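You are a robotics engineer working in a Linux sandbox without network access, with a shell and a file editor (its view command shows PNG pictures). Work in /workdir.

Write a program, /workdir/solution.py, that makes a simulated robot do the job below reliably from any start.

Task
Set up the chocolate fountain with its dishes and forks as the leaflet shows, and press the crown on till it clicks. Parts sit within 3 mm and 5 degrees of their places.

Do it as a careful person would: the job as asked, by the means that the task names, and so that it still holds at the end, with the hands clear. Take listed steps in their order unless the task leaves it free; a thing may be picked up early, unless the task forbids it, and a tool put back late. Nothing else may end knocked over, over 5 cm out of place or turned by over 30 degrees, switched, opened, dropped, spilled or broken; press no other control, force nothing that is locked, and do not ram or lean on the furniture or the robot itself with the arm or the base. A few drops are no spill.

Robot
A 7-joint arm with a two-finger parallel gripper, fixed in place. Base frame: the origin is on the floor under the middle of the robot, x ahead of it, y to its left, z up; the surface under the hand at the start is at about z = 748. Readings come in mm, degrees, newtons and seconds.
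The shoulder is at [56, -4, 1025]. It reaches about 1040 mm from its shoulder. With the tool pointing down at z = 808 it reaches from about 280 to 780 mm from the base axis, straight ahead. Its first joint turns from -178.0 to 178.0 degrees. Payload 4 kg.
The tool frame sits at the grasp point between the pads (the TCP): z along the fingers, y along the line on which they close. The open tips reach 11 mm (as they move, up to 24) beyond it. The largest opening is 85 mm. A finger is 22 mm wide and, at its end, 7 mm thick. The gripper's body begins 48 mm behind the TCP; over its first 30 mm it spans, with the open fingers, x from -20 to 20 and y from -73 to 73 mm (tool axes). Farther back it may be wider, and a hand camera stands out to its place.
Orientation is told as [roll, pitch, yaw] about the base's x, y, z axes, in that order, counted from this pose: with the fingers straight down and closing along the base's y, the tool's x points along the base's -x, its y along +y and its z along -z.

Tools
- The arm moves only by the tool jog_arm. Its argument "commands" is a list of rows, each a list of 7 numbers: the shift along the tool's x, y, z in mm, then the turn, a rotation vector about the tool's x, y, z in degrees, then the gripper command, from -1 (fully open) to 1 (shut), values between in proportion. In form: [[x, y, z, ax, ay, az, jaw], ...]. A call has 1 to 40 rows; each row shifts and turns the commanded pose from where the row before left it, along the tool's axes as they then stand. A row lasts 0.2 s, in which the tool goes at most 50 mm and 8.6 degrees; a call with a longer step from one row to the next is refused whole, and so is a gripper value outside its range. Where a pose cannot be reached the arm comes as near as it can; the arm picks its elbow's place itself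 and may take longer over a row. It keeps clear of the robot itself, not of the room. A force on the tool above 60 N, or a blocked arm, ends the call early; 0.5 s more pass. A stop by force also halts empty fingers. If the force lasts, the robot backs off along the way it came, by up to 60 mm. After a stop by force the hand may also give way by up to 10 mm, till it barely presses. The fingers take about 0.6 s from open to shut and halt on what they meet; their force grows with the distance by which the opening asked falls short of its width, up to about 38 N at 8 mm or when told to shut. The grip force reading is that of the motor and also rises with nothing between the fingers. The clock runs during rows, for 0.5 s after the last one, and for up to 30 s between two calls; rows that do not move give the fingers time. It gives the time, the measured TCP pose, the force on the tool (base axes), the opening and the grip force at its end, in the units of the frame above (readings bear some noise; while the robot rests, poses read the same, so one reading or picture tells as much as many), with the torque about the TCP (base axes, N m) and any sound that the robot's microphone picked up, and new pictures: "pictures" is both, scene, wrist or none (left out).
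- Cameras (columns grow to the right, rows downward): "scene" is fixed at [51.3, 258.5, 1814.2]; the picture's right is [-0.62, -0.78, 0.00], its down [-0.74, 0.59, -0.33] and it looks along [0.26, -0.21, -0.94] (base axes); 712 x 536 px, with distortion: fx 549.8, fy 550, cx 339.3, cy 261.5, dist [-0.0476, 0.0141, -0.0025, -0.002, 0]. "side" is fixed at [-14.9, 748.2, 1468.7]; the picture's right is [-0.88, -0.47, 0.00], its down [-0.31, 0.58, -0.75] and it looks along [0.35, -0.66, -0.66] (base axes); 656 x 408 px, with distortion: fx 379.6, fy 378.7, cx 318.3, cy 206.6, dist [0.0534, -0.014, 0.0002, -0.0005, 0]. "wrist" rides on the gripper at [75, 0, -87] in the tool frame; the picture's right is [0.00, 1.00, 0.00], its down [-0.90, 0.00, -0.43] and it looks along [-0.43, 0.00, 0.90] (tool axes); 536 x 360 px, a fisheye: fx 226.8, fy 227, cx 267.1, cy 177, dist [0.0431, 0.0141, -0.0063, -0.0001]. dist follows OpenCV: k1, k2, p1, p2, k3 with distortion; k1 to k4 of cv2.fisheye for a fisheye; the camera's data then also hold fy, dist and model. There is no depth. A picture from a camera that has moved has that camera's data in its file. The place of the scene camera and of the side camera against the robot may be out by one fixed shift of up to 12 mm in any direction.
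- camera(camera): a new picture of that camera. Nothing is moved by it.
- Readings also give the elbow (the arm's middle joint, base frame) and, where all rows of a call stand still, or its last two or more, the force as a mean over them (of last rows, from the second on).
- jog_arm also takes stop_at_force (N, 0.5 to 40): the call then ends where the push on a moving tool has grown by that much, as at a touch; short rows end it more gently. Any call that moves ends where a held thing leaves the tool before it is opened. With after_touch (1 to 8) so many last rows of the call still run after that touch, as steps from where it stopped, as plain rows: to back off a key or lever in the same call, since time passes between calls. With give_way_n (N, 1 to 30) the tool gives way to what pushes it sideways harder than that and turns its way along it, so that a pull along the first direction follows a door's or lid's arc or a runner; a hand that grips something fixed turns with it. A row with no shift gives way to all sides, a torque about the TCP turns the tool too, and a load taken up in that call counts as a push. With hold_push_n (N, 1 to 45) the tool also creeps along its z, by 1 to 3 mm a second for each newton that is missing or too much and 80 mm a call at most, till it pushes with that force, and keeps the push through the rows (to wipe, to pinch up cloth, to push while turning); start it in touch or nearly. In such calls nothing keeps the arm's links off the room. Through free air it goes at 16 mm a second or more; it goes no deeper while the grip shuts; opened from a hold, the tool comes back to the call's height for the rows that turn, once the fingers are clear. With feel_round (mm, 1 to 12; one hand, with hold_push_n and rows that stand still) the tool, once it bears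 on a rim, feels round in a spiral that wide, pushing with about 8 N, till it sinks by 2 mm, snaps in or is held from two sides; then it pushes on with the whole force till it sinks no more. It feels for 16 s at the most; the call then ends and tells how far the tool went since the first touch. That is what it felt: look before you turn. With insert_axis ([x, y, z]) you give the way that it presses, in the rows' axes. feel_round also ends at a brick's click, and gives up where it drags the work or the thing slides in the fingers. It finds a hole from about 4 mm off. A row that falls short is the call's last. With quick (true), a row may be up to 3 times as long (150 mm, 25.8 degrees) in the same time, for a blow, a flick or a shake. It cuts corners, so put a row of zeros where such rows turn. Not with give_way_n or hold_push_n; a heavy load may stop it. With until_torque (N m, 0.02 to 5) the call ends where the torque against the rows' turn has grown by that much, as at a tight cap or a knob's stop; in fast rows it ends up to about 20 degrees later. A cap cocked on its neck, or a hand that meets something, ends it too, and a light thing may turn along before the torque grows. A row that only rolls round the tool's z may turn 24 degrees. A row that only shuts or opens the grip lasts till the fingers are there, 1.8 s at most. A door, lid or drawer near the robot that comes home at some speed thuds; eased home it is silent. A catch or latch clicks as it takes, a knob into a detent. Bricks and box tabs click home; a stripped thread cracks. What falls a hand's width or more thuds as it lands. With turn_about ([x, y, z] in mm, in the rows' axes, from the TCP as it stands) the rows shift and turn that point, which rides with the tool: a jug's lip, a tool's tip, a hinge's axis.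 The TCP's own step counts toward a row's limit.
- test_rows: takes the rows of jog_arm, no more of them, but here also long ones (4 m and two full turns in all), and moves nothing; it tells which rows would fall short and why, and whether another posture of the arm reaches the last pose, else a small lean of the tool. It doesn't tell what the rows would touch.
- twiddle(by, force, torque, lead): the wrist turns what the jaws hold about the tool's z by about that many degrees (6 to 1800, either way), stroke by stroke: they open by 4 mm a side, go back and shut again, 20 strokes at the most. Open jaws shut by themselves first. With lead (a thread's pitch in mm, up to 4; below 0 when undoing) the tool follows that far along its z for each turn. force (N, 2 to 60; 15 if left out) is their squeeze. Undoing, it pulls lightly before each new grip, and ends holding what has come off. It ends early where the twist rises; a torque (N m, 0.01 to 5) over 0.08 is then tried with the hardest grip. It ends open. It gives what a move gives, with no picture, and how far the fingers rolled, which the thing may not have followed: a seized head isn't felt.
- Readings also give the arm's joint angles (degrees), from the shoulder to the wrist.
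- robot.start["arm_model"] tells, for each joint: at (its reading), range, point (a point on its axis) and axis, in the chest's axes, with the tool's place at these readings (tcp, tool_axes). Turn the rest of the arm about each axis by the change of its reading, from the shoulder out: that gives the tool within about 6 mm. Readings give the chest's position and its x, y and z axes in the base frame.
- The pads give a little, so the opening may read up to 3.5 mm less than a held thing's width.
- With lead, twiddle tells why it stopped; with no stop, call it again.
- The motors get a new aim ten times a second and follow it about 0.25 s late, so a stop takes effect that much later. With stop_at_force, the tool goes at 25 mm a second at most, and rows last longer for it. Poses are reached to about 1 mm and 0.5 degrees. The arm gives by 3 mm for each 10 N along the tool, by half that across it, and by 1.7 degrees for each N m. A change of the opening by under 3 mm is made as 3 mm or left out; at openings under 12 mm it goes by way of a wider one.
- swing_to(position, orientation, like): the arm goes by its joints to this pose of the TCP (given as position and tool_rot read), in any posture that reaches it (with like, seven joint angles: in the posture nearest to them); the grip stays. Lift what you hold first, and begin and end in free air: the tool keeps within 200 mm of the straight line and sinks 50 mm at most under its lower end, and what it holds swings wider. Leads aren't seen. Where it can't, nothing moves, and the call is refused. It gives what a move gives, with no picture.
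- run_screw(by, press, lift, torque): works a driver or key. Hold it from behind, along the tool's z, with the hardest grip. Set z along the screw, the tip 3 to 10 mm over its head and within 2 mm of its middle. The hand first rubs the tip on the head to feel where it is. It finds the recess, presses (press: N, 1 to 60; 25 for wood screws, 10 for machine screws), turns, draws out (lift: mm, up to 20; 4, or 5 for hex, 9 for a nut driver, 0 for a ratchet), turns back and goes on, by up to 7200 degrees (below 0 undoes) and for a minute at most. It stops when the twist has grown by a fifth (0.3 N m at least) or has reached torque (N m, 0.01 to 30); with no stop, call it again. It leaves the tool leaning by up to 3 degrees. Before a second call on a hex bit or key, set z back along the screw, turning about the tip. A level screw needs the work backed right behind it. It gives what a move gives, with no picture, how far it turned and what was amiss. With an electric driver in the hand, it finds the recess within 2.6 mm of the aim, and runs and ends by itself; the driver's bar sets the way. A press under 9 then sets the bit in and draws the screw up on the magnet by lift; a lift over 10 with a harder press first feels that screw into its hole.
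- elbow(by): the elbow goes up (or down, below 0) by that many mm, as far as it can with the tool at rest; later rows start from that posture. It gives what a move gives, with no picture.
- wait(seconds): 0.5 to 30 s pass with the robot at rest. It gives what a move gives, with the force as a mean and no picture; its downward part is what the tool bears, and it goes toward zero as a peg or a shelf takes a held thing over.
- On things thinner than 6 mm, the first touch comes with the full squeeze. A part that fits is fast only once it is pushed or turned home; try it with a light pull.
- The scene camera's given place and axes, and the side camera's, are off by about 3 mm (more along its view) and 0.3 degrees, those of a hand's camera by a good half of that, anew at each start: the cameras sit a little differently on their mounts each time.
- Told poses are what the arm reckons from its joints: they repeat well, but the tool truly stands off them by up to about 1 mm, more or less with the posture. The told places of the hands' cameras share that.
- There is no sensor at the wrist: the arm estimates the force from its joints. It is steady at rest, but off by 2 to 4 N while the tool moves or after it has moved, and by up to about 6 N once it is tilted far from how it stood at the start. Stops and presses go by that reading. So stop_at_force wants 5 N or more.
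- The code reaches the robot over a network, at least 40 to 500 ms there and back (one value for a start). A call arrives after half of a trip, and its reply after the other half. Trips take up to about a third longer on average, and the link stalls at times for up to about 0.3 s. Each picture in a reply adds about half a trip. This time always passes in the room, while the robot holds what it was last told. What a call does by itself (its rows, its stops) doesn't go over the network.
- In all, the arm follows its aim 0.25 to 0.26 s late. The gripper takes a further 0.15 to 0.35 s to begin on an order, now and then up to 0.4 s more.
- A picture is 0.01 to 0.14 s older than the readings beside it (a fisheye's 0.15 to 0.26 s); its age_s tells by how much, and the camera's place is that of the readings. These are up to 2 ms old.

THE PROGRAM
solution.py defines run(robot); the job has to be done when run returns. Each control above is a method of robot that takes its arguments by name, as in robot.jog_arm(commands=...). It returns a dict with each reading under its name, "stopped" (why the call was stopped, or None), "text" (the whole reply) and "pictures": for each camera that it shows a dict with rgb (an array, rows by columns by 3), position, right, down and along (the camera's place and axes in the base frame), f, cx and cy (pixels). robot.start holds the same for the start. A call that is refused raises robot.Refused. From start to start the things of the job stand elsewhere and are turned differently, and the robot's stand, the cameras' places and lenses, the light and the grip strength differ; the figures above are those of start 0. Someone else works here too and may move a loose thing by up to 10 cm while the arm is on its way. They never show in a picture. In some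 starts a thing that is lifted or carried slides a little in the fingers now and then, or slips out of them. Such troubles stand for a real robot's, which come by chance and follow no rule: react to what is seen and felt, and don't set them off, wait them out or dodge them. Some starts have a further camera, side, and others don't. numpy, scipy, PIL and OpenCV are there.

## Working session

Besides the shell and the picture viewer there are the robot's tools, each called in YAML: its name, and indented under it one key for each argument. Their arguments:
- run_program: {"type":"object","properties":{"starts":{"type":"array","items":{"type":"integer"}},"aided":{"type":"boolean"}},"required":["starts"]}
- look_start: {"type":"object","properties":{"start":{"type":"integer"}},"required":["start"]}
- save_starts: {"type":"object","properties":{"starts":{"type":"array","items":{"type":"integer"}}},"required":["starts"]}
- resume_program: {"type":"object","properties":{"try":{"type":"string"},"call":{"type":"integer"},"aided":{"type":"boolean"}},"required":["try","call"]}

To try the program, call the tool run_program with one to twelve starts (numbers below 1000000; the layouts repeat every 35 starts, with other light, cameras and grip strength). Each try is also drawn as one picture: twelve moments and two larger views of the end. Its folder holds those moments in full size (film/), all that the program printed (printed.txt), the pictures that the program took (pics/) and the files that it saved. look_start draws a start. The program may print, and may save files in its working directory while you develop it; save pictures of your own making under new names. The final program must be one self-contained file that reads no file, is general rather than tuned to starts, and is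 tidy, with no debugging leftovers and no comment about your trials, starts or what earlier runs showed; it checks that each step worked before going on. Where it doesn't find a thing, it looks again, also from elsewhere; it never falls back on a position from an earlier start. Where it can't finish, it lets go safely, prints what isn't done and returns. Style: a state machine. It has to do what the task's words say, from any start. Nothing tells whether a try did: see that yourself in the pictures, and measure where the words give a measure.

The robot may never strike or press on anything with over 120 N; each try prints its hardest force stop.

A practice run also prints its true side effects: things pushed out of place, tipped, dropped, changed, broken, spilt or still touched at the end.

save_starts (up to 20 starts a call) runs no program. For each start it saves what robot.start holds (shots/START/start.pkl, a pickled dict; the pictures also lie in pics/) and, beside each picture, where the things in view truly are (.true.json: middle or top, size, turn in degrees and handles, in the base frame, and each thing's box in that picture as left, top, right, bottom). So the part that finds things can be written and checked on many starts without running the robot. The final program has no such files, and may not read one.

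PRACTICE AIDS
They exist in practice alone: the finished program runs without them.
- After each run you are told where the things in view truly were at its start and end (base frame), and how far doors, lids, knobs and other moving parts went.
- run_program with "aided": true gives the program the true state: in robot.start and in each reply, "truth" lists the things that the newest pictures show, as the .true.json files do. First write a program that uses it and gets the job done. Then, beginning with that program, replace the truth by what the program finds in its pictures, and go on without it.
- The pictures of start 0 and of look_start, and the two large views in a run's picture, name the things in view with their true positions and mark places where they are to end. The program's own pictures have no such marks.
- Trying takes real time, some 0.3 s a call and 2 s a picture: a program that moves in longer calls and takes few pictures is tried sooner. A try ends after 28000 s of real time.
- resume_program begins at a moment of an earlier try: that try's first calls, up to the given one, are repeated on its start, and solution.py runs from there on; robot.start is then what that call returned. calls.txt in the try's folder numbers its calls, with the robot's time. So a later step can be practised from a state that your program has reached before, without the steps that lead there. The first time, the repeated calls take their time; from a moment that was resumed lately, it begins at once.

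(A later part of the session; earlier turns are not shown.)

```bash
cd /workdir && cat src/p5_job.py
```

```text
# ---------------------------------------------------------------- the job

class State(Enum):
    FIND_TRAY = auto()
    SURVEY = auto()
    NEXT_PART = auto()
    FIND_PART = auto()
    TAKE = auto()
    CARRY = auto()
    SET_DOWN = auto()
    INSERT = auto()
    CHECK = auto()
    PRESS_CROWN = auto()
    FINAL_CHECK = auto()
    LEAVE_PART = auto()
    FINISH = auto()
    DONE = auto()


PART_STILL_THERE, PART_SEEN, PART_PLAIN, TRAY_SEEN = 0.27, 0.36, 0.46, 0.36
MOST_ATTEMPTS = 8
CROWN_PART = PART_NAMED["crown"]
SURVEY_ORDER = (BASIN, LARGE_TIER, MIDDLE_TIER, SMALL_TIER, TOWER, DISH, FORK, CROWN, AUGER)


class Job:
    """Each state is a method of the same name that does its step, checks it, and names the next state."""

    def __init__(self, robot):
        self.robot = robot
        self.arm = Arm(robot)
        self.table = Table()
        self.planner = Planner(self.arm.model, self.table)
        self.mount = np.zeros(6)
        self.attempts = dict.fromkeys(PARTS, 0)
        self.left_out = set()
        self.clicked = False
        self.part = self.plan = self.hold = self.imprint = self.spin = None
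        self.failed_plans = []
        self.part_views = []
        self.felt_home = set()

    def run(self):
        state = State.FIND_TRAY
        while state is not State.DONE:
            try:
                state = getattr(self, state.name.lower())()
            except self.robot.Refused as refusal:
                print(f"A call was refused during {state.name}: {refusal}")
                self.arm.aim = self.arm.pose
                state = State.DONE if state is State.FINISH else State.FINISH

    # moving and looking

    def holding(self):
        return self.hold is not None and abs(self.arm.opening - self.part.grip_width) < 6

    def travel(self, goal):
        """Takes the hand, and what it holds, over everything to the goal."""
        arm, points, lowest = self.arm, hand_points(self.arm.opening), TABLE_Z + 60
        empty = self.hold is None
        if not empty:
            points = np.vstack([points, self.hold.world(self.part.shape.hull)])
        elif flat_distance(arm.pose.origin, goal.origin) > 200:
            lowest = TABLE_Z + 165
        step = 40 if empty else 25
        for _ in range(3):
            over, down = self.planner.route(arm.aim, goal, points, lowest, empty)
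            if arm.follow(over, step):
                arm.lift_elbow()
                if not down or arm.follow(down, 22):
                    return True
                if arm.is_blocked():
                    arm.follow([pose for pose in down[::-1] if pose.origin[2] > arm.aim.origin[2]] + over[-1:], 15)
                    return False
            if not empty and not self.holding():
                return False
            if arm.is_blocked():
                lowest += 80
            else:
                self.unwind()
        return False

    def rise(self, height):
        arm = self.arm
        arm.follow([self.planner.raised(arm.aim, level) for level in np.linspace(arm.aim.origin[2], height, 5)])

    def unwind(self):
        """Puts the arm back in its usual posture, high over the table."""
        arm = self.arm
        height = TABLE_Z + 300 + (0 if self.hold is None else self.part.shape.height)
        self.rise(height)
        bearing, radius = arm.model.bearing(arm.aim.origin), np.clip(arm.model.radius(arm.aim.origin), 380, 600)
        arm.swing(Pose(arm.model.column + radius * heading(bearing) + height * UP, hand_axes(bearing, 15)))

    def look(self):
        picture = self.robot.camera(camera="wrist")["pictures"]["wrist"]
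        return View(picture, self.arm.pose, self.arm.opening, self.mount)

    def views_of(self, target, distance, directions):
        """Pictures of the target, one for each (side, twist, lean) from which it can be looked at."""
        if self.arm.opening < 80:
            self.arm.grip(85)
        views = []
        for direction in directions:
            pose = self.planner.viewpoint(target, distance, *direction)
            if pose is not None and self.travel(pose):
                views.append(self.look())
        return views

    def part_pictures(self, part, pose):
        """Two close pictures, from other sides where earlier ones have not shown the part."""
        shape, twist = part.shape, (0, 50, -50)[self.table.doubts(part, pose) % 3]
        return self.views_of(pose.world(shape.middle), 150 + shape.height / 2 + shape.radius / 2,
                             [(20, twist, 12), (-20, twist, 12)])

    def update_tray(self, views):
        """Measures the tray anew, wherever it has been moved to; tells whether it shows."""
        table = self.table
        held = [] if self.hold is None else [(self.part.shape, views[0].tool.carrying(self.hold))]
        clear = [view.behind(held + table.assembled()) for view in views]
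        pose = fit(TRAY, table.tray, clear, level(1.5, 0.7, 0.3))
        score = agreement(TRAY, pose, clear)
        if score < TRAY_SEEN:
            clear = [view.behind(held) for view in views]
            yaws = azimuth(table.tray.turn[:, 0]) + np.arange(-32, 33, 4)
            _, pose = search_tray(clear, tiles(table.tray.at_height(TABLE_Z).origin, 115), yaws)
            known, table.tray = table.tray, pose
            score = agreement(TRAY, pose, [view.behind(table.assembled()) for view in clear])
            table.tray = known
        if score >= TRAY_SEEN:
            table.tray = pose
        return score >= TRAY_SEEN

    def survey_views(self):
        return [view for y in (450, 300, 150, 0, -150, -300, -450)
                for view in self.views_of(self.table.tray.world([-70, y, 20]), 330, [(0, 0, 12)])]

    def table_tiles(self):
        frame, model = self.table.frame, self.arm.model
        return [place for place in tiles(frame.at_height(TABLE_Z).origin, 700)
                if -280 < frame.local(place)[0] < 220 and abs(frame.local(place)[1]) < 535 and model.radius(place) < 930]

    def search(self, part, views, places, kinds=(standing, fallen, propped)):
        """The score and pose of the part round the places; it is sought in one kind of stance after the other."""
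        results = []
        for stances in kinds:
            guesses = scan_parts([part], views, places, stances(part))[part]
            results.append(pick_out(part, guesses, views, self.table.credit))
            if results[-1][0] > PART_PLAIN:
                break
        return max(results, key=lambda result: result[0])

    def notice_moves(self, views):
        """Notes anew the things that could be in the way of gripping the part; tells whether one has moved."""
        table, moved = self.table, False
        centre = table.loose[self.part].origin
        others = [(part, pose) for part, pose in table.loose.items()
                  if part is not self.part and not part.stand and flat_distance(pose.origin, centre) < 220]
        for part, pose in others:
            if likeness(part, pose, views) > PART_SEEN:
                continue
            places = [place for place in tiles(pose.at_height(TABLE_Z).origin, 105) if flat_distance(place, centre) < 130]
            score, seen = self.search(part, views, places, [standing])
            if score > PART_PLAIN and flat_distance(seen.origin, pose.origin) > 15:
                table.note(part, seen)
                moved = True
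        return moved

    def let_go(self):
        """Opens the fingers and takes them up past the part."""
        arm, part = self.arm, self.part
        arm.grip(self.planner.release_opening(part))
        top = max(part.entry - part.seat[2], 0) + part.shape.height - part.grip_band[0] + 20
        self.hold = None
        arm.move(arm.aim.shifted(way_up(arm.aim) * top), step=15)

    def lost(self):
        print(f"The {self.part.name} has left the fingers.")
        self.table.loose[self.part] = self.arm.pose.carrying(self.hold)
        self.hold = None
        self.arm.move(self.arm.aim.shifted(40 * UP))
        return State.FIND_PART

    def look_while_holding(self):
        """Measures how the part sits in the fingers; gives the picture."""
        view = self.look()
        _, self.hold = measure_held(self.part, self.imprint, self.hold, view)
        return view

    # the states

    def find_tray(self):
        arm, model = self.arm, self.arm.model
        start = model.bearing(arm.pose.origin)
        for bearing in (30, 70, -10, start, -50, 110, 45, 0):
            arm.swing(Pose(model.column + 420 * heading(bearing) + (TABLE_Z + 380) * UP, hand_axes(bearing, 20)))
            view = self.look()
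            score, tray = search_tray([view], drum_spots(view), np.arange(0, 360, 4))
            if score < TRAY_SEEN - 0.06:
                continue
            self.table.frame = self.table.tray = tray
            for _ in range(3):
                views = self.views_of(self.table.tray.world([-20, 0, 60]), 220, [(0, -60, 5), (0, 0, 35), (0, 60, 5)])
                trays = [self.table.tray for view in views if self.update_tray([view])]
                if len(trays) == 3 and all(flat_distance(tray.origin, trays[0].origin) < 12 for tray in trays):
                    self.table.tray, self.mount = calibrate(views, trays)
                    return State.SURVEY
        print("The fountain's base is not to be seen.")
        return State.FINISH

    def survey(self):
        views, places = self.survey_views(), self.table_tiles()
        self.update_tray(clearest(views, self.table.tray.origin, 2))
        for shape in SURVEY_ORDER:
            parts = [part for part in PARTS if part.shape is shape]
            guesses = scan_parts(parts, views, places, standing(parts[0]))
            for part in parts:
                score, pose = pick_out(part, guesses[part], views, self.table.credit)
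                if score > PART_SEEN - 0.05:
                    self.table.note(part, pose)
        return State.NEXT_PART

    def next_part(self):
        if CROWN_PART in self.table.placed and not self.clicked and CROWN_PART not in self.left_out:
            return State.PRESS_CROWN
        waiting = [part for part in PARTS if part not in self.table.placed and part not in self.left_out]
        if not waiting:
            return State.FINAL_CHECK
        self.part, self.failed_plans = waiting[0], []
        if abs(self.arm.reply["joint angles"][4]) > 120:
            self.unwind()
        return State.FIND_PART

    def find_part(self):
        """A faint close look is believed only where a wider search has led back to the same place."""
        part, table = self.part, self.table
        self.attempts[part] += 1
        if self.attempts[part] > MOST_ATTEMPTS:
            return State.LEAVE_PART
        guess = table.loose.get(part)
        if guess is not None:
            views = self.part_pictures(part, guess)
            score, pose = measure(part, guess, views) if len(views) > 1 else (0, None)
            if pose and table.possible(part, pose) and score > PART_SEEN * max(table.credit(part, pose), 0.7):
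                table.note(part, pose)
                self.part_views = views
                self.notice_moves(views)
                return State.TAKE
            below = guess.world(part.shape.middle) * [1, 1, 0] + TABLE_Z * UP
            views = self.views_of(below + 20 * UP, 280, [(-15, 0, 15), (0, 0, 0), (15, 0, 15)])
            table.misses.append((part, table.loose.pop(part)))
            score, pose = self.search(part, views, tiles(below, 150))
        if guess is None or score <= PART_SEEN:
            score, pose = self.search(part, self.survey_views(), self.table_tiles())
        if score > PART_SEEN - 0.08:
            table.loose[part] = pose
        return State.FIND_PART

    def take(self):
        arm, part, table = self.arm, self.part, self.table
        plan = self.plan = self.planner.taking(part, self.failed_plans)
        if plan is None:
            print(f"The {part.name} cannot be gripped where it lies.")
            return State.FIND_PART
        pose, hold = table.loose[part], part.hold(plan.lean)
        tool = tool_for(pose, plan.spin, hold)
        up = way_up(tool)
        rise = ((pose.world(part.shape.hull) - tool.world([0, 0, fingertip_reach(plan.opening)])) @ up).max() + 16
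        arm.grip(plan.opening)
        if not self.travel(tool.shifted(up * rise)):
            self.failed_plans.append(plan)
            return State.FIND_PART
        view = self.look()
        self.part_views.append(view)
        _, seen = measure(part, pose, self.part_views)
        if agreement(part.outline(seen), seen, [view]) < PART_STILL_THERE * table.credit(part, pose):
            table.misses.append((part, pose))
            return State.FIND_PART
        if self.notice_moves([view]) or angle_between(seen.axis, pose.axis) > 8:
            table.note(part, seen)
            return State.TAKE if len(self.part_views) < 5 else State.FIND_PART
        seen = grounded(part, Pose(seen.origin, rotation(np.degrees(np.cross(pose.axis, seen.axis))) @ pose.turn))
        tool = tool_for(seen, plan.spin, hold)
        arm.settle(tool.shifted(up * rise))
        arm.feel_to(tool)
        if np.linalg.norm(arm.pose.origin - tool.origin) < 4:
            at_grip = arm.pose
            arm.grip(0)
            self.hold = at_grip.relative(seen.carrying(Pose(np.zeros(3), rotation([0, 0, plan.spin]))))
            self.hold.origin[1] = 0
            if self.holding():
                view = self.look()
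                if pose.tilt > 1:
                    _, self.hold = fit_held(part, part.outline(pose), self.hold, view, 1, 0.7, 2)
                self.imprint = Imprint(part.outline(pose), view.tool.carrying(self.hold), view)
                del table.loose[part]
                arm.move(arm.aim.shifted(up * (65 if part.shape is FORK else 30)), step=10)
                return State.CARRY if self.holding() else self.lost()
            self.hold = None
            arm.grip(plan.opening)
        print(f"The fingers missed the {part.name}.")
        self.failed_plans.append(plan)
        arm.move(tool.shifted(up * (rise + 20)), step=15)
        return State.FIND_PART

    def carry(self):
        part, table, rest = self.part, self.table, self.plan.rest
        for _ in range(4):
            cost, self.spin = self.planner.placing(part, self.hold, rest)
            if cost == np.inf:
                break
            target = table.seat(part).at_height(TABLE_Z + max(part.entry + 14, 65)) if rest is None else rest.shifted(50 * UP)
            goal = tool_for(target, self.spin, self.hold)
            arrived = self.travel(goal)
            if not self.holding():
                return self.lost()
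            view = self.look_while_holding()
            if rest is not None:
                return State.SET_DOWN
            if arrived and self.update_tray([view]):
                if flat_distance(tool_for(table.seat(part), self.spin, self.hold).origin, goal.origin) < 15:
                    return State.INSERT
            else:
                self.arm.move(self.arm.aim.shifted(80 * UP), step=25)
                self.update_tray([self.look()])
        return self.put_aside()

    def put_aside(self):
        """Chooses where to set down a part that cannot go on as it is held."""
        for lying in (True,) if self.part.stand else (False, True):
            cost, self.spin, self.plan.rest = self.planner.best_rest(self.part, self.hold, lying)
            if cost < np.inf:
                return State.SET_DOWN
        return State.LEAVE_PART

    def set_down(self):
        rest = self.plan.rest
        self.travel(tool_for(rest.shifted(25 * UP), self.spin, self.hold))
        self.arm.feel_to(tool_for(rest.shifted(-20 * UP), self.spin, self.hold), 6)
        if not self.holding():
            return self.lost()
        self.table.loose[self.part] = rest
        self.let_go()
        return State.FIND_PART

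    def insert(self):
        arm, part, table = self.arm, self.part, self.table

        def tool_at(height, offset=np.zeros(3)):
            return tool_for(table.seat(part).at_height(TABLE_Z + height), self.spin, self.hold).shifted(offset)

        def foot_height():
            return arm.pose.carrying(self.hold).origin[2] - TABLE_Z

        arm.heard = ""
        arm.feel_to(tool_at(part.entry + 7))
        if self.holding():
            self.update_tray([self.look_while_holding()])
        centre, height, trials = np.zeros(3), part.entry + 5, iter(FEEL_PATTERN)
        offset, deepest = centre, np.inf
        while self.holding() and offset is not None:
            arm.settle(tool_at(height, offset))
            arm.feel_to(tool_at(part.seat[2] - 12, offset))
            reached = foot_height()
            if reached < part.seat[2] + part.seat_tolerance:
                break
            if reached < deepest - 3:
                centre, deepest, trials = offset, reached, iter(FEEL_PATTERN)
            height = reached + 3
            arm.move(tool_at(height, offset))
            offset = next((centre + trial for trial in trials), None)
        if not self.holding():
            return self.lost()
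        if offset is not None:
            self.felt_home.add(part)
        else:
            arm.settle(tool_at(height, centre))
            arm.feel_to(tool_at(part.seat[2] - 12, centre), 6)
        self.table.loose[part] = arm.pose.carrying(self.hold)
        self.let_go()
        return State.CHECK

    def seated(self, part, views):
        """The part's pose if the views show it on its seat, else None."""
        def on_seat(pose):
            error = pose.world(part.shape.middle) - seat.world(part.shape.middle)
            return np.linalg.norm(error[:2]) < 3 and abs(error[2]) < 3.5 and pose.tilt < 5

        seat = self.table.seat(part)
        snug = fit(part.shape, seat, views, level(0.8, 0.6))
        snug_score = likeness(part, snug, views)
        free_score, free = measure(part, seat, views)
        rather_elsewhere = free_score > snug_score + 0.1 and not on_seat(free)
        least = PART_SEEN * (0.5 if part in self.felt_home else 0.7)
        return snug if snug_score > least and on_seat(snug) and not rather_elsewhere else None

    def confirm(self, part):
        """Looks closely whether the part is on its seat, and notes what it finds."""
        table = self.table
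        table.placed[part] = table.tray.relative(table.seat(part))
        views = self.part_pictures(part, table.seat(part))
        for more in ([], [(0, 50, 5), (0, -50, 5)]):
            views += self.views_of(table.seat(part).world(part.shape.middle), 200, more)
            if not views:
                continue
            self.update_tray(views)
            pose = self.seated(part, views)
            if pose is not None:
                table.placed[part] = table.tray.relative(pose)
                table.loose.pop(part, None)
                return True
        table.loose.setdefault(part, table.seat(part))
        del table.placed[part]
        self.felt_home.discard(part)
        print(f"The {part.name} is not seated.")
        return False

    def check(self):
        return State.NEXT_PART if self.confirm(self.part) else State.FIND_PART

    def press_crown(self):
        arm, table = self.arm, self.table
        crown = table.tray.carrying(table.placed[CROWN_PART])
        floor = crown.world([0, 0, 13])
        touching = Pose(floor + fingertip_reach(0) * UP, hand_axes(arm.model.bearing(floor), 0))
        arm.grip(0)
        if self.travel(touching.shifted(30 * UP)) and arm.settle(touching.shifted(16 * UP)):
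            arm.feel_to(touching.shifted(-12 * UP), 6)
            for force in (20, 33, 45, 45):
                arm.stay(8, hold_push_n=force)
                self.clicked = "snap" in arm.heard
                if self.clicked:
                    break
            arm.aim = arm.pose
        for _ in range(3):
            arm.move(touching.shifted(45 * UP), step=15)
            if arm.is_at(touching.shifted(45 * UP)):
                break
        self.attempts[CROWN_PART] += not self.clicked
        if self.attempts[CROWN_PART] > MOST_ATTEMPTS:
            self.left_out.add(CROWN_PART)
        print("The crown has clicked." if self.clicked else "The crown has not clicked.")
        return State.NEXT_PART

    def final_check(self):
        table = self.table
        views = [view for x, y in ((-40, 90), (-110, 0), (-40, -90))
                 for view in self.views_of(table.tray.world([x, y, 50]), 240, [(0, 0, 20)])]
        self.update_tray(views)
        doubtful = [part for part in table.placed if not part.in_fountain and self.seated(
            part, clearest(views, table.seat(part).world(part.shape.middle), 2)) is None]
        return State.FINISH if all([self.confirm(part) for part in doubtful]) else State.NEXT_PART

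    def leave_part(self):
        """Gives the part up, with the parts of the fountain that go on top of it."""
        self.put_down_safely()
        self.left_out.add(self.part)
        if self.part.in_fountain:
            self.left_out.update(part for part in PARTS[PARTS.index(self.part):] if part.in_fountain)
        return State.NEXT_PART

    def put_down_safely(self):
        if self.holding():
            self.arm.feel_to(self.arm.aim.at_height(TABLE_Z + 25), 6)
            self.let_go()
        self.hold = None

    def finish(self):
        self.put_down_safely()
        self.rise(TABLE_Z + 300)
        undone = [f"the {part.name} is not in place" for part in PARTS if part not in self.table.placed]
        undone += [] if self.clicked else ["the crown has not clicked"]
        print("Not done: " + "; ".join(undone) + "." if undone else "The fountain is set up.")
        return State.DONE


FEEL_PATTERN = [radius * heading(angle) for radius, angles in ((1.2, (0, 180, 90, 270)), (1.9, (45, 225, 135, 315)),
                                                               (2.8, range(0, 360, 45))) for angle in angles]


def run(robot):
    Job(robot).run()
```

```bash
cd /workdir && cat src/p3_vision.py
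```

```text
# ---------------------------------------------------------------- seeing

class View:
    """A wrist picture with its camera, its edges and a mask of where the room shows in it."""

    DIRECTIONS = 12

    def __init__(self, picture, tool, opening, mount):
        self.tool, self.opening = tool, opening
        left, _, right = np.linalg.svd(np.array([picture["right"], picture["down"], picture["along"]]).T)
        self.told = Pose(np.array(picture["position"], float), left @ right)
        self.focal = np.array([picture["f"], picture.get("fy", picture["f"])])
        self.centre = np.array([picture["cx"], picture["cy"]])
        self.distortion = np.array(picture["dist"], float)
        self.rgb = cv2.GaussianBlur(picture["rgb"].astype(np.float32), (0, 0), 0.7)
        self.size = np.array(self.rgb.shape[1::-1])
        red, green, blue = np.moveaxis(self.rgb / 255, 2, 0)
        channels = np.dstack([(red + green + blue) / 3, red - green, blue - (red + green) / 2])
        gain = 0.5 / np.sqrt(cv2.GaussianBlur(channels[..., 0], (0, 0), 5)[..., None] + 0.03)
        self.slope_x = gain * cv2.Scharr(channels, -1, 1, 0, scale=1 / 32)
        self.slope_y = gain * cv2.Scharr(channels, -1, 0, 1, scale=1 / 32)
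        self.hsv = cv2.cvtColor(self.rgb / 255, cv2.COLOR_RGB2HSV)
        self.edge_maps, self.tint_maps = None, {}
        self.remount(mount)

    def remount(self, mount):
        """Corrects the camera's told place by the mount's shift and turn, and masks the hand."""
        self.camera = self.told.carrying(Pose(mount[:3], rotation(mount[3:])))
        self.mask = np.zeros(self.rgb.shape[:2], np.uint8)
        cv2.circle(self.mask, self.centre.astype(int).tolist(), int(self.size[0] * 0.47), 1, -1)
        self.mask[:3] = self.mask[-3:] = 0
        for block in hand_blocks(self.opening):
            self.cover(self.tool.world((block[:, None] + block).reshape(-1, 3) / 2))

    def cover(self, points):
        """Masks a convex thing that stands in the way."""
        outline = cv2.convexHull(self.project(points).round().astype(np.int32))
        cv2.fillConvexPoly(self.mask, outline, 0)
        cv2.polylines(self.mask, [outline], True, 0, 2)

    def behind(self, solids):
        """This view with the solids masked, for looking at what lies round them."""
        view = copy.copy(self)
        view.mask, view.edge_maps, view.tint_maps = self.mask.copy(), None, {}
        for shape, pose in solids:
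            view.cover(pose.world(shape.hull))
        return view

    def project(self, points, camera=None):
        local = (camera or self.camera).local(points)
        off_axis = np.hypot(local[..., 0], local[..., 1]) + 1e-9
        angle = np.minimum(np.arctan2(off_axis, local[..., 2]), 1.6)
        scale = angle * np.polyval([*self.distortion[::-1], 1], angle * angle) / off_axis
        return local[..., :2] * scale[..., None] * self.focal + self.centre

    def point_at_height(self, pixel, z):
        flat = (pixel - self.centre) / self.focal
        radius = np.linalg.norm(flat) + 1e-9
        angles = np.linspace(0, 1.5, 200)
        angle = np.interp(radius, angles * np.polyval([*self.distortion[::-1], 1], angles ** 2), angles)
        ray = self.camera.turn @ [*(flat / radius * np.sin(angle)), np.cos(angle)]
        return self.camera.origin + ray * (z - self.camera.origin[2]) / min(ray[2], -0.05)

    def cells(self, pixels):
        cells = np.clip(np.rint(pixels).astype(int), 0, self.size - 1)
        return cells[..., 1], cells[..., 0]

    def shows(self, pixels):
        return self.mask[self.cells(pixels)] > 0

    def outline(self, shape, pose):
        """Points of the shape's edges, with their pixels, their normals in the picture and weights."""
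        points, directions, weights = shape.contours(pose.local(self.camera.origin))
        points, directions = pose.world(points), directions @ pose.turn.T
        pixels = self.project(points)
        along = self.project(points + 0.1 * directions) - pixels
        weights = weights * np.linalg.norm(np.cross(directions, unit(points - self.camera.origin)), axis=1)
        return points, pixels, unit(along[:, ::-1] * [1, -1]), weights

    @staticmethod
    def plainness(contrast):
        contrast = np.maximum(contrast - 0.003, 0)
        return contrast / (contrast + 0.012)

    def edges_across(self, pixels, normals, reach):
        """Offsets along the normals, and for each pixel how plain an edge lies at each offset."""
        offsets = np.arange(-reach, reach + 0.01, 0.25)
        spots = (pixels[:, None] + normals[:, None] * offsets[:, None]).astype(np.float32)
        dx, dy = (cv2.remap(slope, spots, None, cv2.INTER_CUBIC) for slope in (self.slope_x, self.slope_y))
        nx, ny = normals[:, 0, None, None], normals[:, 1, None, None]
        step, skew = np.linalg.norm(dx * nx + dy * ny, axis=2), np.linalg.norm(dy * nx - dx * ny, axis=2)
        peak = (step >= np.roll(step, 1, 1)) & (step > np.roll(step, -1, 1)) & self.shows(spots)
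        peak[:, [0, -1]] = False
        return offsets, peak * self.plainness(step - 1.3 * skew)

    def tinted(self, tint):
        if tint not in self.tint_maps:
            self.tint_maps[tint] = np.where(self.mask > 0, tint.likeness(self.hsv), 0.6)
        return self.tint_maps[tint]

    def nearby_edges(self):
        """For each direction of the normal, a map of how plain an edge lies within two pixels."""
        if self.edge_maps is None:
            xx, yy = (self.slope_x ** 2).sum(2), (self.slope_y ** 2).sum(2)
            xy = (self.slope_x * self.slope_y).sum(2)
            angle, contrast = np.arctan2(2 * xy, xx - yy) / 2, np.sqrt(np.hypot(xx - yy, 2 * xy))
            rows, columns = np.indices(angle.shape, np.float32)
            ahead, behind = (cv2.remap(contrast, columns + sign * np.cos(angle), rows + sign * np.sin(angle),
                                       cv2.INTER_LINEAR) for sign in (1, -1))
            edges = self.plainness(contrast) * (contrast >= np.maximum(ahead, behind)) * self.mask
            maps = []
            for direction in np.arange(self.DIRECTIONS) * np.pi / self.DIRECTIONS:
                aligned = edges * np.clip(6 * np.abs(np.cos(angle - direction)) - 5, 0, 1).astype(np.float32)
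                near = np.maximum(cv2.dilate(aligned, np.ones((3, 3))), 0.6 * cv2.dilate(aligned, np.ones((5, 5))))
                maps.append(np.where(self.mask > 0, near, UNSEEN))
            self.edge_maps = np.array(maps, np.float32)
        return self.edge_maps


UNSEEN = 0.25
RANDOM = np.random.default_rng(0)


def edge_rates(view, points, pixels, normals, pivot, freedom):
    """How many pixels each edge moves along its normal for each row of `freedom`."""
    shifts = freedom[:, None, :3] + np.cross(np.radians(freedom[:, None, 3:]), points - pivot)
    return ((view.project(points + 0.01 * shifts) - pixels) * normals).sum(2).T * 100


def blurred(edges, width):
    """Spreads each edge over about `width` pixels to either side."""
    spread = edges.copy()
    for shift in range(1, int(9 * width)):
        weight = np.exp(-0.5 * (shift / 4 / width) ** 2)
        spread[:, shift:] = np.maximum(spread[:, shift:], weight * edges[:, :-shift])
        spread[:, :-shift] = np.maximum(spread[:, :-shift], weight * edges[:, shift:])
    return spread


def agreement(shape, pose, views):
    """The share of the shape's edges that the views confirm, from 0 to 1."""
    scores = []
    for view in views:
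        points, pixels, normals, weights = view.outline(shape, pose)
        offsets, edges = view.edges_across(pixels, normals, 2.5)
        tolerance = np.maximum(0.8, 0.55 * view.focal[0] / np.linalg.norm(points - view.camera.origin, axis=1))
        found = (edges * np.exp(-0.5 * (offsets / tolerance[:, None]) ** 2)).max(1)
        shown = view.shows(pixels)
        weights = np.where(shown, weights, 0.15 * weights)
        scores.append((weights @ np.where(shown, found, UNSEEN), weights.sum()))
    return float(np.divide(*np.sum(scores, 0)))


def fit(shape, pose, views, freedom, pivot=None):
    """The pose near the given one at which the shape's edges lie best on those of the views.

    Each row of `freedom` is a shift and a turn by which the pose is likely to be off.
    """
    local_pivot = shape.middle if pivot is None else pivot
    total = np.zeros(len(freedom))
    for spread, width in ((1.0, 1.3), (0.5, 0.9), (0.2, 0.6)):
        pivot = pose.world(local_pivot)
        tables = []
        for view in views:
            points, pixels, normals, weights = view.outline(shape, pose)
            offsets, edges = view.edges_across(pixels, normals, 12)
            edges = np.where(view.shows(pixels)[:, None], blurred(edges, width), 0)
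            tables.append((edge_rates(view, points, pixels, normals, pivot, freedom), edges * weights[:, None],
                           weights * view.shows(pixels)))
        rates, edges, weights = (np.concatenate(column) for column in zip(*tables))
        best, cloud = np.zeros(len(freedom)), spread * np.eye(len(freedom))
        for count in (900, 300, 300, 200):
            trials = best + RANDOM.normal(size=(count, len(freedom))) @ cloud
            trials[0] = best
            cells = np.clip(np.rint((trials @ rates.T - offsets[0]) * 4).astype(int), 0, len(offsets) - 1)
            scores = edges[np.arange(len(edges)), cells].sum(1) / (weights.sum() + 1e-9)
            scores -= 0.006 * ((total + trials) ** 2).sum(1)
            elite = trials[np.argsort(-scores)[:16]]
            best, cloud = elite[0], 0.8 * np.linalg.cholesky(np.cov(elite.T) + 1e-6 * np.eye(len(freedom))).T
        total += best
        pose = pose.moved(best @ freedom, pivot)
    for _ in range(2):
        pivot = pose.world(local_pivot)
        matches = [(view, *matched_edges(view, shape, pose)) for view in views]
        rates = np.vstack([edge_rates(view, *match[:3], pivot, freedom) for view, *match in matches])
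        step = weighted_step(rates, *(np.concatenate([match[i] for match in matches]) for i in (4, 5)), total)
        total += step
        pose = pose.moved(step @ freedom, pivot)
    return pose


def matched_edges(view, shape, pose):
    """The shape's edge points, their pixels and normals, how far off the picture's edges lie, and weights."""
    points, pixels, normals, _ = view.outline(shape, pose)
    offsets, edges = view.edges_across(pixels, normals, 2.5)
    edges = edges / (1 + (offsets / 0.7) ** 2)
    return points, pixels, normals, offsets[edges.argmax(1)], edges.max(1) * view.shows(pixels)


def weighted_step(rates, misses, weights, so_far):
    """A least-squares step that is drawn toward undoing `so_far`, all in units of the likely error."""
    weighted = rates.T * weights
    return np.linalg.solve(weighted @ rates + np.eye(len(so_far)), weighted @ misses - so_far)


def loose(pose, shift, tilt):
    """Freedom to shift in every direction and to tilt the axis."""
    return np.vstack([shift * np.eye(3, 6), tilt * np.hstack([np.zeros((2, 3)), pose.turn[:, :2].T])])


def level(shift, rise, turn=0.0):
    """Freedom of a thing that stands upright."""
    return np.diag([shift, shift, rise, 0, 0, turn])[[0, 1, 2, 5] if turn else [0, 1, 2]]


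TILE, TILE_STEP = 45.0, 3.0
TILE_SHIFTS = np.stack(np.meshgrid(*[np.arange(-21, 21.1, TILE_STEP)] * 2), -1).reshape(-1, 2)


def edge_scores(shape, pose, view):
    """How well the shape's edges are confirmed for each shift within a tile."""
    points, _, normals, weights = (column[::shape.thinning] for column in view.outline(shape, pose))
    bins = np.rint(np.arctan2(normals[:, 1], normals[:, 0]) / np.pi * view.DIRECTIONS).astype(int)
    return view.nearby_edges()[(bins % view.DIRECTIONS, *view.cells(slid(view, points)))] @ weights / weights.sum()


def colouring(part, pose, view, locate):
    """From 0.2 to 1: how much the picture has the part's colours where they should be."""
    found, total = 0.01, 0.01
    for tint, points, normals in part.patches:
        facing = (unit(pose.local(view.camera.origin) - points) * normals).sum(1)
        shown = facing > 0.05
        found = found + view.tinted(tint)[view.cells(locate(view, pose.world(points[shown])))] @ facing[shown]
        total += facing[shown].sum()
    return np.clip(1.4 * found / total, 0.2, 1)


def ribbing(pose, view):
    """From 0.7 to 1.4: how much more plainly the auger's flights show than any pattern beside them."""
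    axis = pose.world(np.outer(np.linspace(10, 112, 40), UP))
    aside = unit(np.cross(pose.axis, axis - view.camera.origin))
    along = unit(view.project(axis + pose.axis) - view.project(axis))
    pixels = view.project(axis + np.multiply.outer([-5, -2.5, 2.5, 5, -16, -13, 13, 16], aside))
    dx, dy = view.slope_x[view.cells(pixels)], view.slope_y[view.cells(pixels)]
    changes = np.linalg.norm([dx[:4] * along[:, :1] + dy[:4] * along[:, 1:], np.hypot(dx[4:], dy[4:])], axis=-1)
    inside, beside = np.where(view.shows(pixels).reshape(changes.shape), view.plainness(changes), 0.3).mean((1, 2))
    return np.clip(inside / (beside + 1e-9), 0.7, 1.4)


def likeness(part, pose, views):
    """How sure it is that the part is in this pose, from its edges and its looks."""
    colours = np.mean([colouring(part, pose, view, View.project) for view in views])
    pattern = max(ribbing(pose, view) for view in views) if part.shape is AUGER else 1
    return agreement(part.outline(pose), pose, views) * colours * pattern


def best_shift(pose, scores):
    return scores.max(), pose.shifted([*TILE_SHIFTS[scores.argmax()], 0])


def slid(view, points):
    """Pixels of the points for each shift within a tile."""
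    pixels = view.project(points)
    rates = (view.project(points + np.eye(3)[:2, None]) - pixels).reshape(2, -1)
    return pixels + (TILE_SHIFTS @ rates).reshape(len(TILE_SHIFTS), len(points), 2)


def tiles(centre, reach):
    steps = np.arange(-np.ceil(reach / TILE - 0.5), reach / TILE + 0.5) * TILE
    return [centre + [x, y, 0] for x in steps for y in steps if np.hypot(x, y) < reach + 0.6 * TILE]


def distinct(shape, guesses, count):
    """The best few of the scored poses that differ from each other."""
    chosen = []
    for _, pose in sorted(guesses, key=lambda guess: -guess[0]):
        twins = [other for other in chosen if np.linalg.norm(pose.world(shape.middle) - other.world(shape.middle)) < 14]
        if len(twins) < 5 and all(np.abs(pose.turn - other.turn).max() > 0.12 or abs(pose.origin[2] - other.origin[2]) > 5
                                  for other in twins):
            chosen.append(pose)
            if len(chosen) == count:
                break
    return chosen


def clearest(views, point, count):
    """The views that show the point best."""
    def drawback(view):
        pixel = view.project(point)
        hidden = 1 - view.shows(pixel + 18 * circle(1, 0, 8)[0][:, :2]).mean()
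        return np.linalg.norm(point - view.camera.origin) + 0.8 * np.linalg.norm(pixel - view.centre) + 600 * hidden

    return sorted(views, key=drawback)[:count]


def standing(part):
    """(support, tilt, direction) of a part that stands on the table or a mat, or leans over a mat's edge."""
    stances = [(TABLE_Z, 0, 0), (TABLE_Z + MAT_THICKNESS + 1, 0, 0)]
    if part.resting_tilt:
        stances += [(TABLE_Z, part.resting_tilt, direction) for direction in range(0, 360, 45)]
    return stances


def fallen(part):
    """(support, tilt, direction) of a part that has fallen over."""
    slender = part.shape.slender
    stances = [] if slender else [(TABLE_Z + 7, 180, 0)]
    if part.shape.tips:
        stances += [(TABLE_Z + 7, 88, direction) for direction in range(0, 360, 8 if slender else 20)]
    return stances


def propped(part):
    """(support, tilt, direction) of a part that has come to lie on or against another thing."""
    if part.shape.slender:
        return [(TABLE_Z + 7, tilt, direction) for tilt in (76, 102) for direction in range(0, 360, 8)]
    slants = [(0, 0)] + [(tilt, direction) for tilt, step in ((17, 45), (35, 30)) for direction in range(0, 360, step)]
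    return [(TABLE_Z + height, *slant) for height in (10, 27, 44, 61) for slant in slants]


def grounded(part, pose):
    """The pose at the very height of the table, a mat or a fork's tube, if the part stands or lies flat on one."""
    supports, height = (0, MAT_THICKNESS), pose.origin[2] - TABLE_Z
    if part.stand and abs(pose.tilt - 90) < 3:
        height = pose.world(part.grip_band[1] * UP)[2] - part.shape.radius - TABLE_Z
    elif pose.tilt >= 1:
        return pose
    elif part.shape is FORK:
        supports = (MAT_THICKNESS + 3,)
    return next((pose.shifted((support - height) * UP) for support in supports if abs(height - support) < 4.5), pose)


def measure(part, guess, views):
    """Fits the part near the guess, upright if it is nearly so; gives how sure that is, and the pose."""
    shape = part.outline(guess)
    pose = fit(shape, guess, views, loose(guess, 3, 6 if shape.height < 50 else 2.5))
    score = likeness(part, pose, views)
    if pose.tilt < 8:
        upright = fit(shape, Pose(pose.world(shape.middle) - shape.middle), views, level(1, 1.5))
        upright_score = likeness(part, upright, views)
        if upright_score > score - 0.04:
            return upright_score, upright
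    return score, pose


def scan_parts(parts, views, places, stances):
    """Scored guesses for parts of one shape, over a tile round each place."""
    shape, guesses = parts[0].shape, {part: [] for part in parts}
    for place in places:
        near = clearest(views, place + shape.middle, 2)
        for stance in stances:
            pose = shape.resting(place, *stance)
            edges = [edge_scores(parts[0].outline(pose), pose, view) for view in near]
            for part in parts:
                scores = np.mean([edge * colouring(part, pose, view, slid) for edge, view in zip(edges, near)], 0)
                guesses[part].append(best_shift(pose, scores * (1.06 if pose.tilt < 1 else 1)))
    return guesses


def pick_out(part, guesses, views, credit):
    """The score and pose of the best of the guesses; credit(part, pose) tells from 0 to 1 how credible a pose is."""
    ranked = sorted(guesses, key=lambda guess: -guess[0])[:200]
    ranked = [(score * credit(part, pose), pose) for score, pose in ranked]
    results = [(0, None)]
    for guess in distinct(part.shape, [guess for guess in ranked if guess[0] > 0], 8):
        near = clearest(views, guess.world(part.shape.middle), 3)
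        score, pose = measure(part, guess, near)
        shown = max(view.shows(view.outline(part.shape, pose)[1]).mean() for view in near)
        results.append((score * min(shown / 0.7, 1) * credit(part, pose), pose))
    return max(results, key=lambda result: result[0])


class Imprint:
    """The edges of a part just as they show once it is gripped, to tell later whether it has slid."""

    def __init__(self, shape, pose, view):
        eye = pose.local(view.camera.origin)
        points, directions, weights = shape.contours(eye)
        _, pixels, normals, _ = view.outline(shape, pose)
        offsets, edges = view.edges_across(pixels, normals, 3.5)
        edges = edges * np.exp(-0.5 * (offsets / 2.5) ** 2)
        sideways = unit(np.cross(directions, points - eye))
        rates = ((view.project(pose.world(points + 0.1 * sideways)) - pixels) * normals).sum(1) * 10
        points = points + sideways * (offsets[edges.argmax(1)] / rates)[:, None]
        plain = edges.max(1) > 0.1
        self.edges = points[plain], directions[plain], (weights * edges.max(1))[plain]

    def contours(self, eye):
        return self.edges


def fit_held(part, shape, hold, view, slide, shift, swing):
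    """Fits a gripped part, which can only slide along its axis, shift along the pads and swing between them."""
    pose, closing = view.tool.carrying(hold), view.tool.turn[:, 1]
    sideways, none = np.cross(pose.axis, closing), np.zeros(3)
    freedom = np.block([[slide * pose.axis, none], [shift * sideways, none], [0.2 * closing, none],
                        [none, swing * closing], [none, 0.2 * swing * sideways]])
    pose = fit(shape, pose, [view], freedom, part.grip_band[1] * UP)
    return agreement(shape, pose, [view]), view.tool.relative(pose)


def measure_held(part, imprint, hold, view):
    """The part's pose in the tool frame, allowing that it has slid or swung between the pads.

    A slender part shows few edges, so it takes much better evidence to believe that it has swung.
    """
    pivot, slender = part.grip_band[1] * UP, part.shape.slender

    def merit(result):
        score, pose = result
        slid = np.linalg.norm(pose.world(pivot) - hold.world(pivot))
        return score - 0.003 * slid - 0.006 * min(angle_between(pose.axis, hold.axis), 10)

    def moved(swings, shift, swing):
        guesses = [hold.moved(np.r_[-slide * hold.axis, 0, turn, 0], hold.world(pivot))
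                   for slide in (-5, 0, 5, 10, 16) for turn in swings]
        return max((fit_held(part, imprint, guess, view, 2.5, shift, swing) for guess in guesses), key=merit)

    best = fit_held(part, imprint, hold, view, 0.4, 0.3, 0.2 if slender else 0.7)
    if slender:
        slid = moved([0], 0.4, 0.1)
        best = slid if merit(slid) > best[0] + 0.05 else best
    swung = moved([0, -7, 7, -18, 18], 1.75, 3.5)
    return swung if merit(swung) > best[0] + (0.25 if slender else 0.06) else best


def drum_spots(view):
    """Where on the table the larger patches of the fountain base's dark red lie."""
    hue, saturation, value = np.moveaxis(view.hsv, 2, 0)
    red = (np.abs(wrapped(hue - 345)) < 20) & (saturation > 0.45) & (value > 0.08) & (view.mask > 0)
    _, _, stats, middles = cv2.connectedComponentsWithStats(red.astype(np.uint8))
    largest = [i for i in 1 + np.argsort(-stats[1:, cv2.CC_STAT_AREA])[:2] if stats[i, cv2.CC_STAT_AREA] > 150]
    return [view.point_at_height(middles[i], TABLE_Z + 50) - 50 * UP for i in largest]


def search_tray(views, places, yaws):
    poses = [Pose(place, rotation([0, 0, yaw])) for place in places for yaw in yaws]
    guesses = [best_shift(pose, sum(edge_scores(TRAY, pose, view) for view in views)) for pose in poses]
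    fits = [fit(TRAY, guess, views, level(3, 2, 1.5)) for guess in distinct(TRAY, guesses, 3)]
    return max([(agreement(TRAY, pose, views), pose) for pose in fits] + [(0, None)], key=lambda result: result[0])


def calibrate(views, trays):
    """The tray's pose and the camera mount's error, from views that each have the tray fitted."""
    tray_freedom, mount_freedom = level(5, 0.5, 2), np.array([2, 2, 4, 0.2, 0.2, 0.2])
    start, state = Pose(np.array([*trays[0].origin[:2], TABLE_Z]), trays[0].turn), np.zeros(10)

    def unpack(state):
        return start.moved(state[:4] @ tray_freedom, start.origin), state[4:] * mount_freedom

    def misses(state):
        tray, mount = unpack(state)
        return np.concatenate([
            ((targets - view.project(tray.world(points), view.told.carrying(Pose(mount[:3], rotation(mount[3:])))))
             * normals).sum(1) for view, points, targets, normals, _ in matches])

    for _ in range(3):
        matches = []
        for view, tray in zip(views, trays):
            points, pixels, normals, offsets, weights = matched_edges(view, TRAY, tray)
            matches.append((view, tray.local(points), pixels + offsets[:, None] * normals, normals, weights))
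        for _ in range(2):
            miss = misses(state)
            rates = np.column_stack([(miss - misses(state + nudge)) * 100 for nudge in np.eye(10) / 100])
            state = state + weighted_step(rates, miss, 0.3 * np.concatenate([match[4] for match in matches]), state)
        tray, mount = unpack(state)
        trays = [tray] * len(views)
        for view in views:
            view.remount(mount)
    return tray, mount
```

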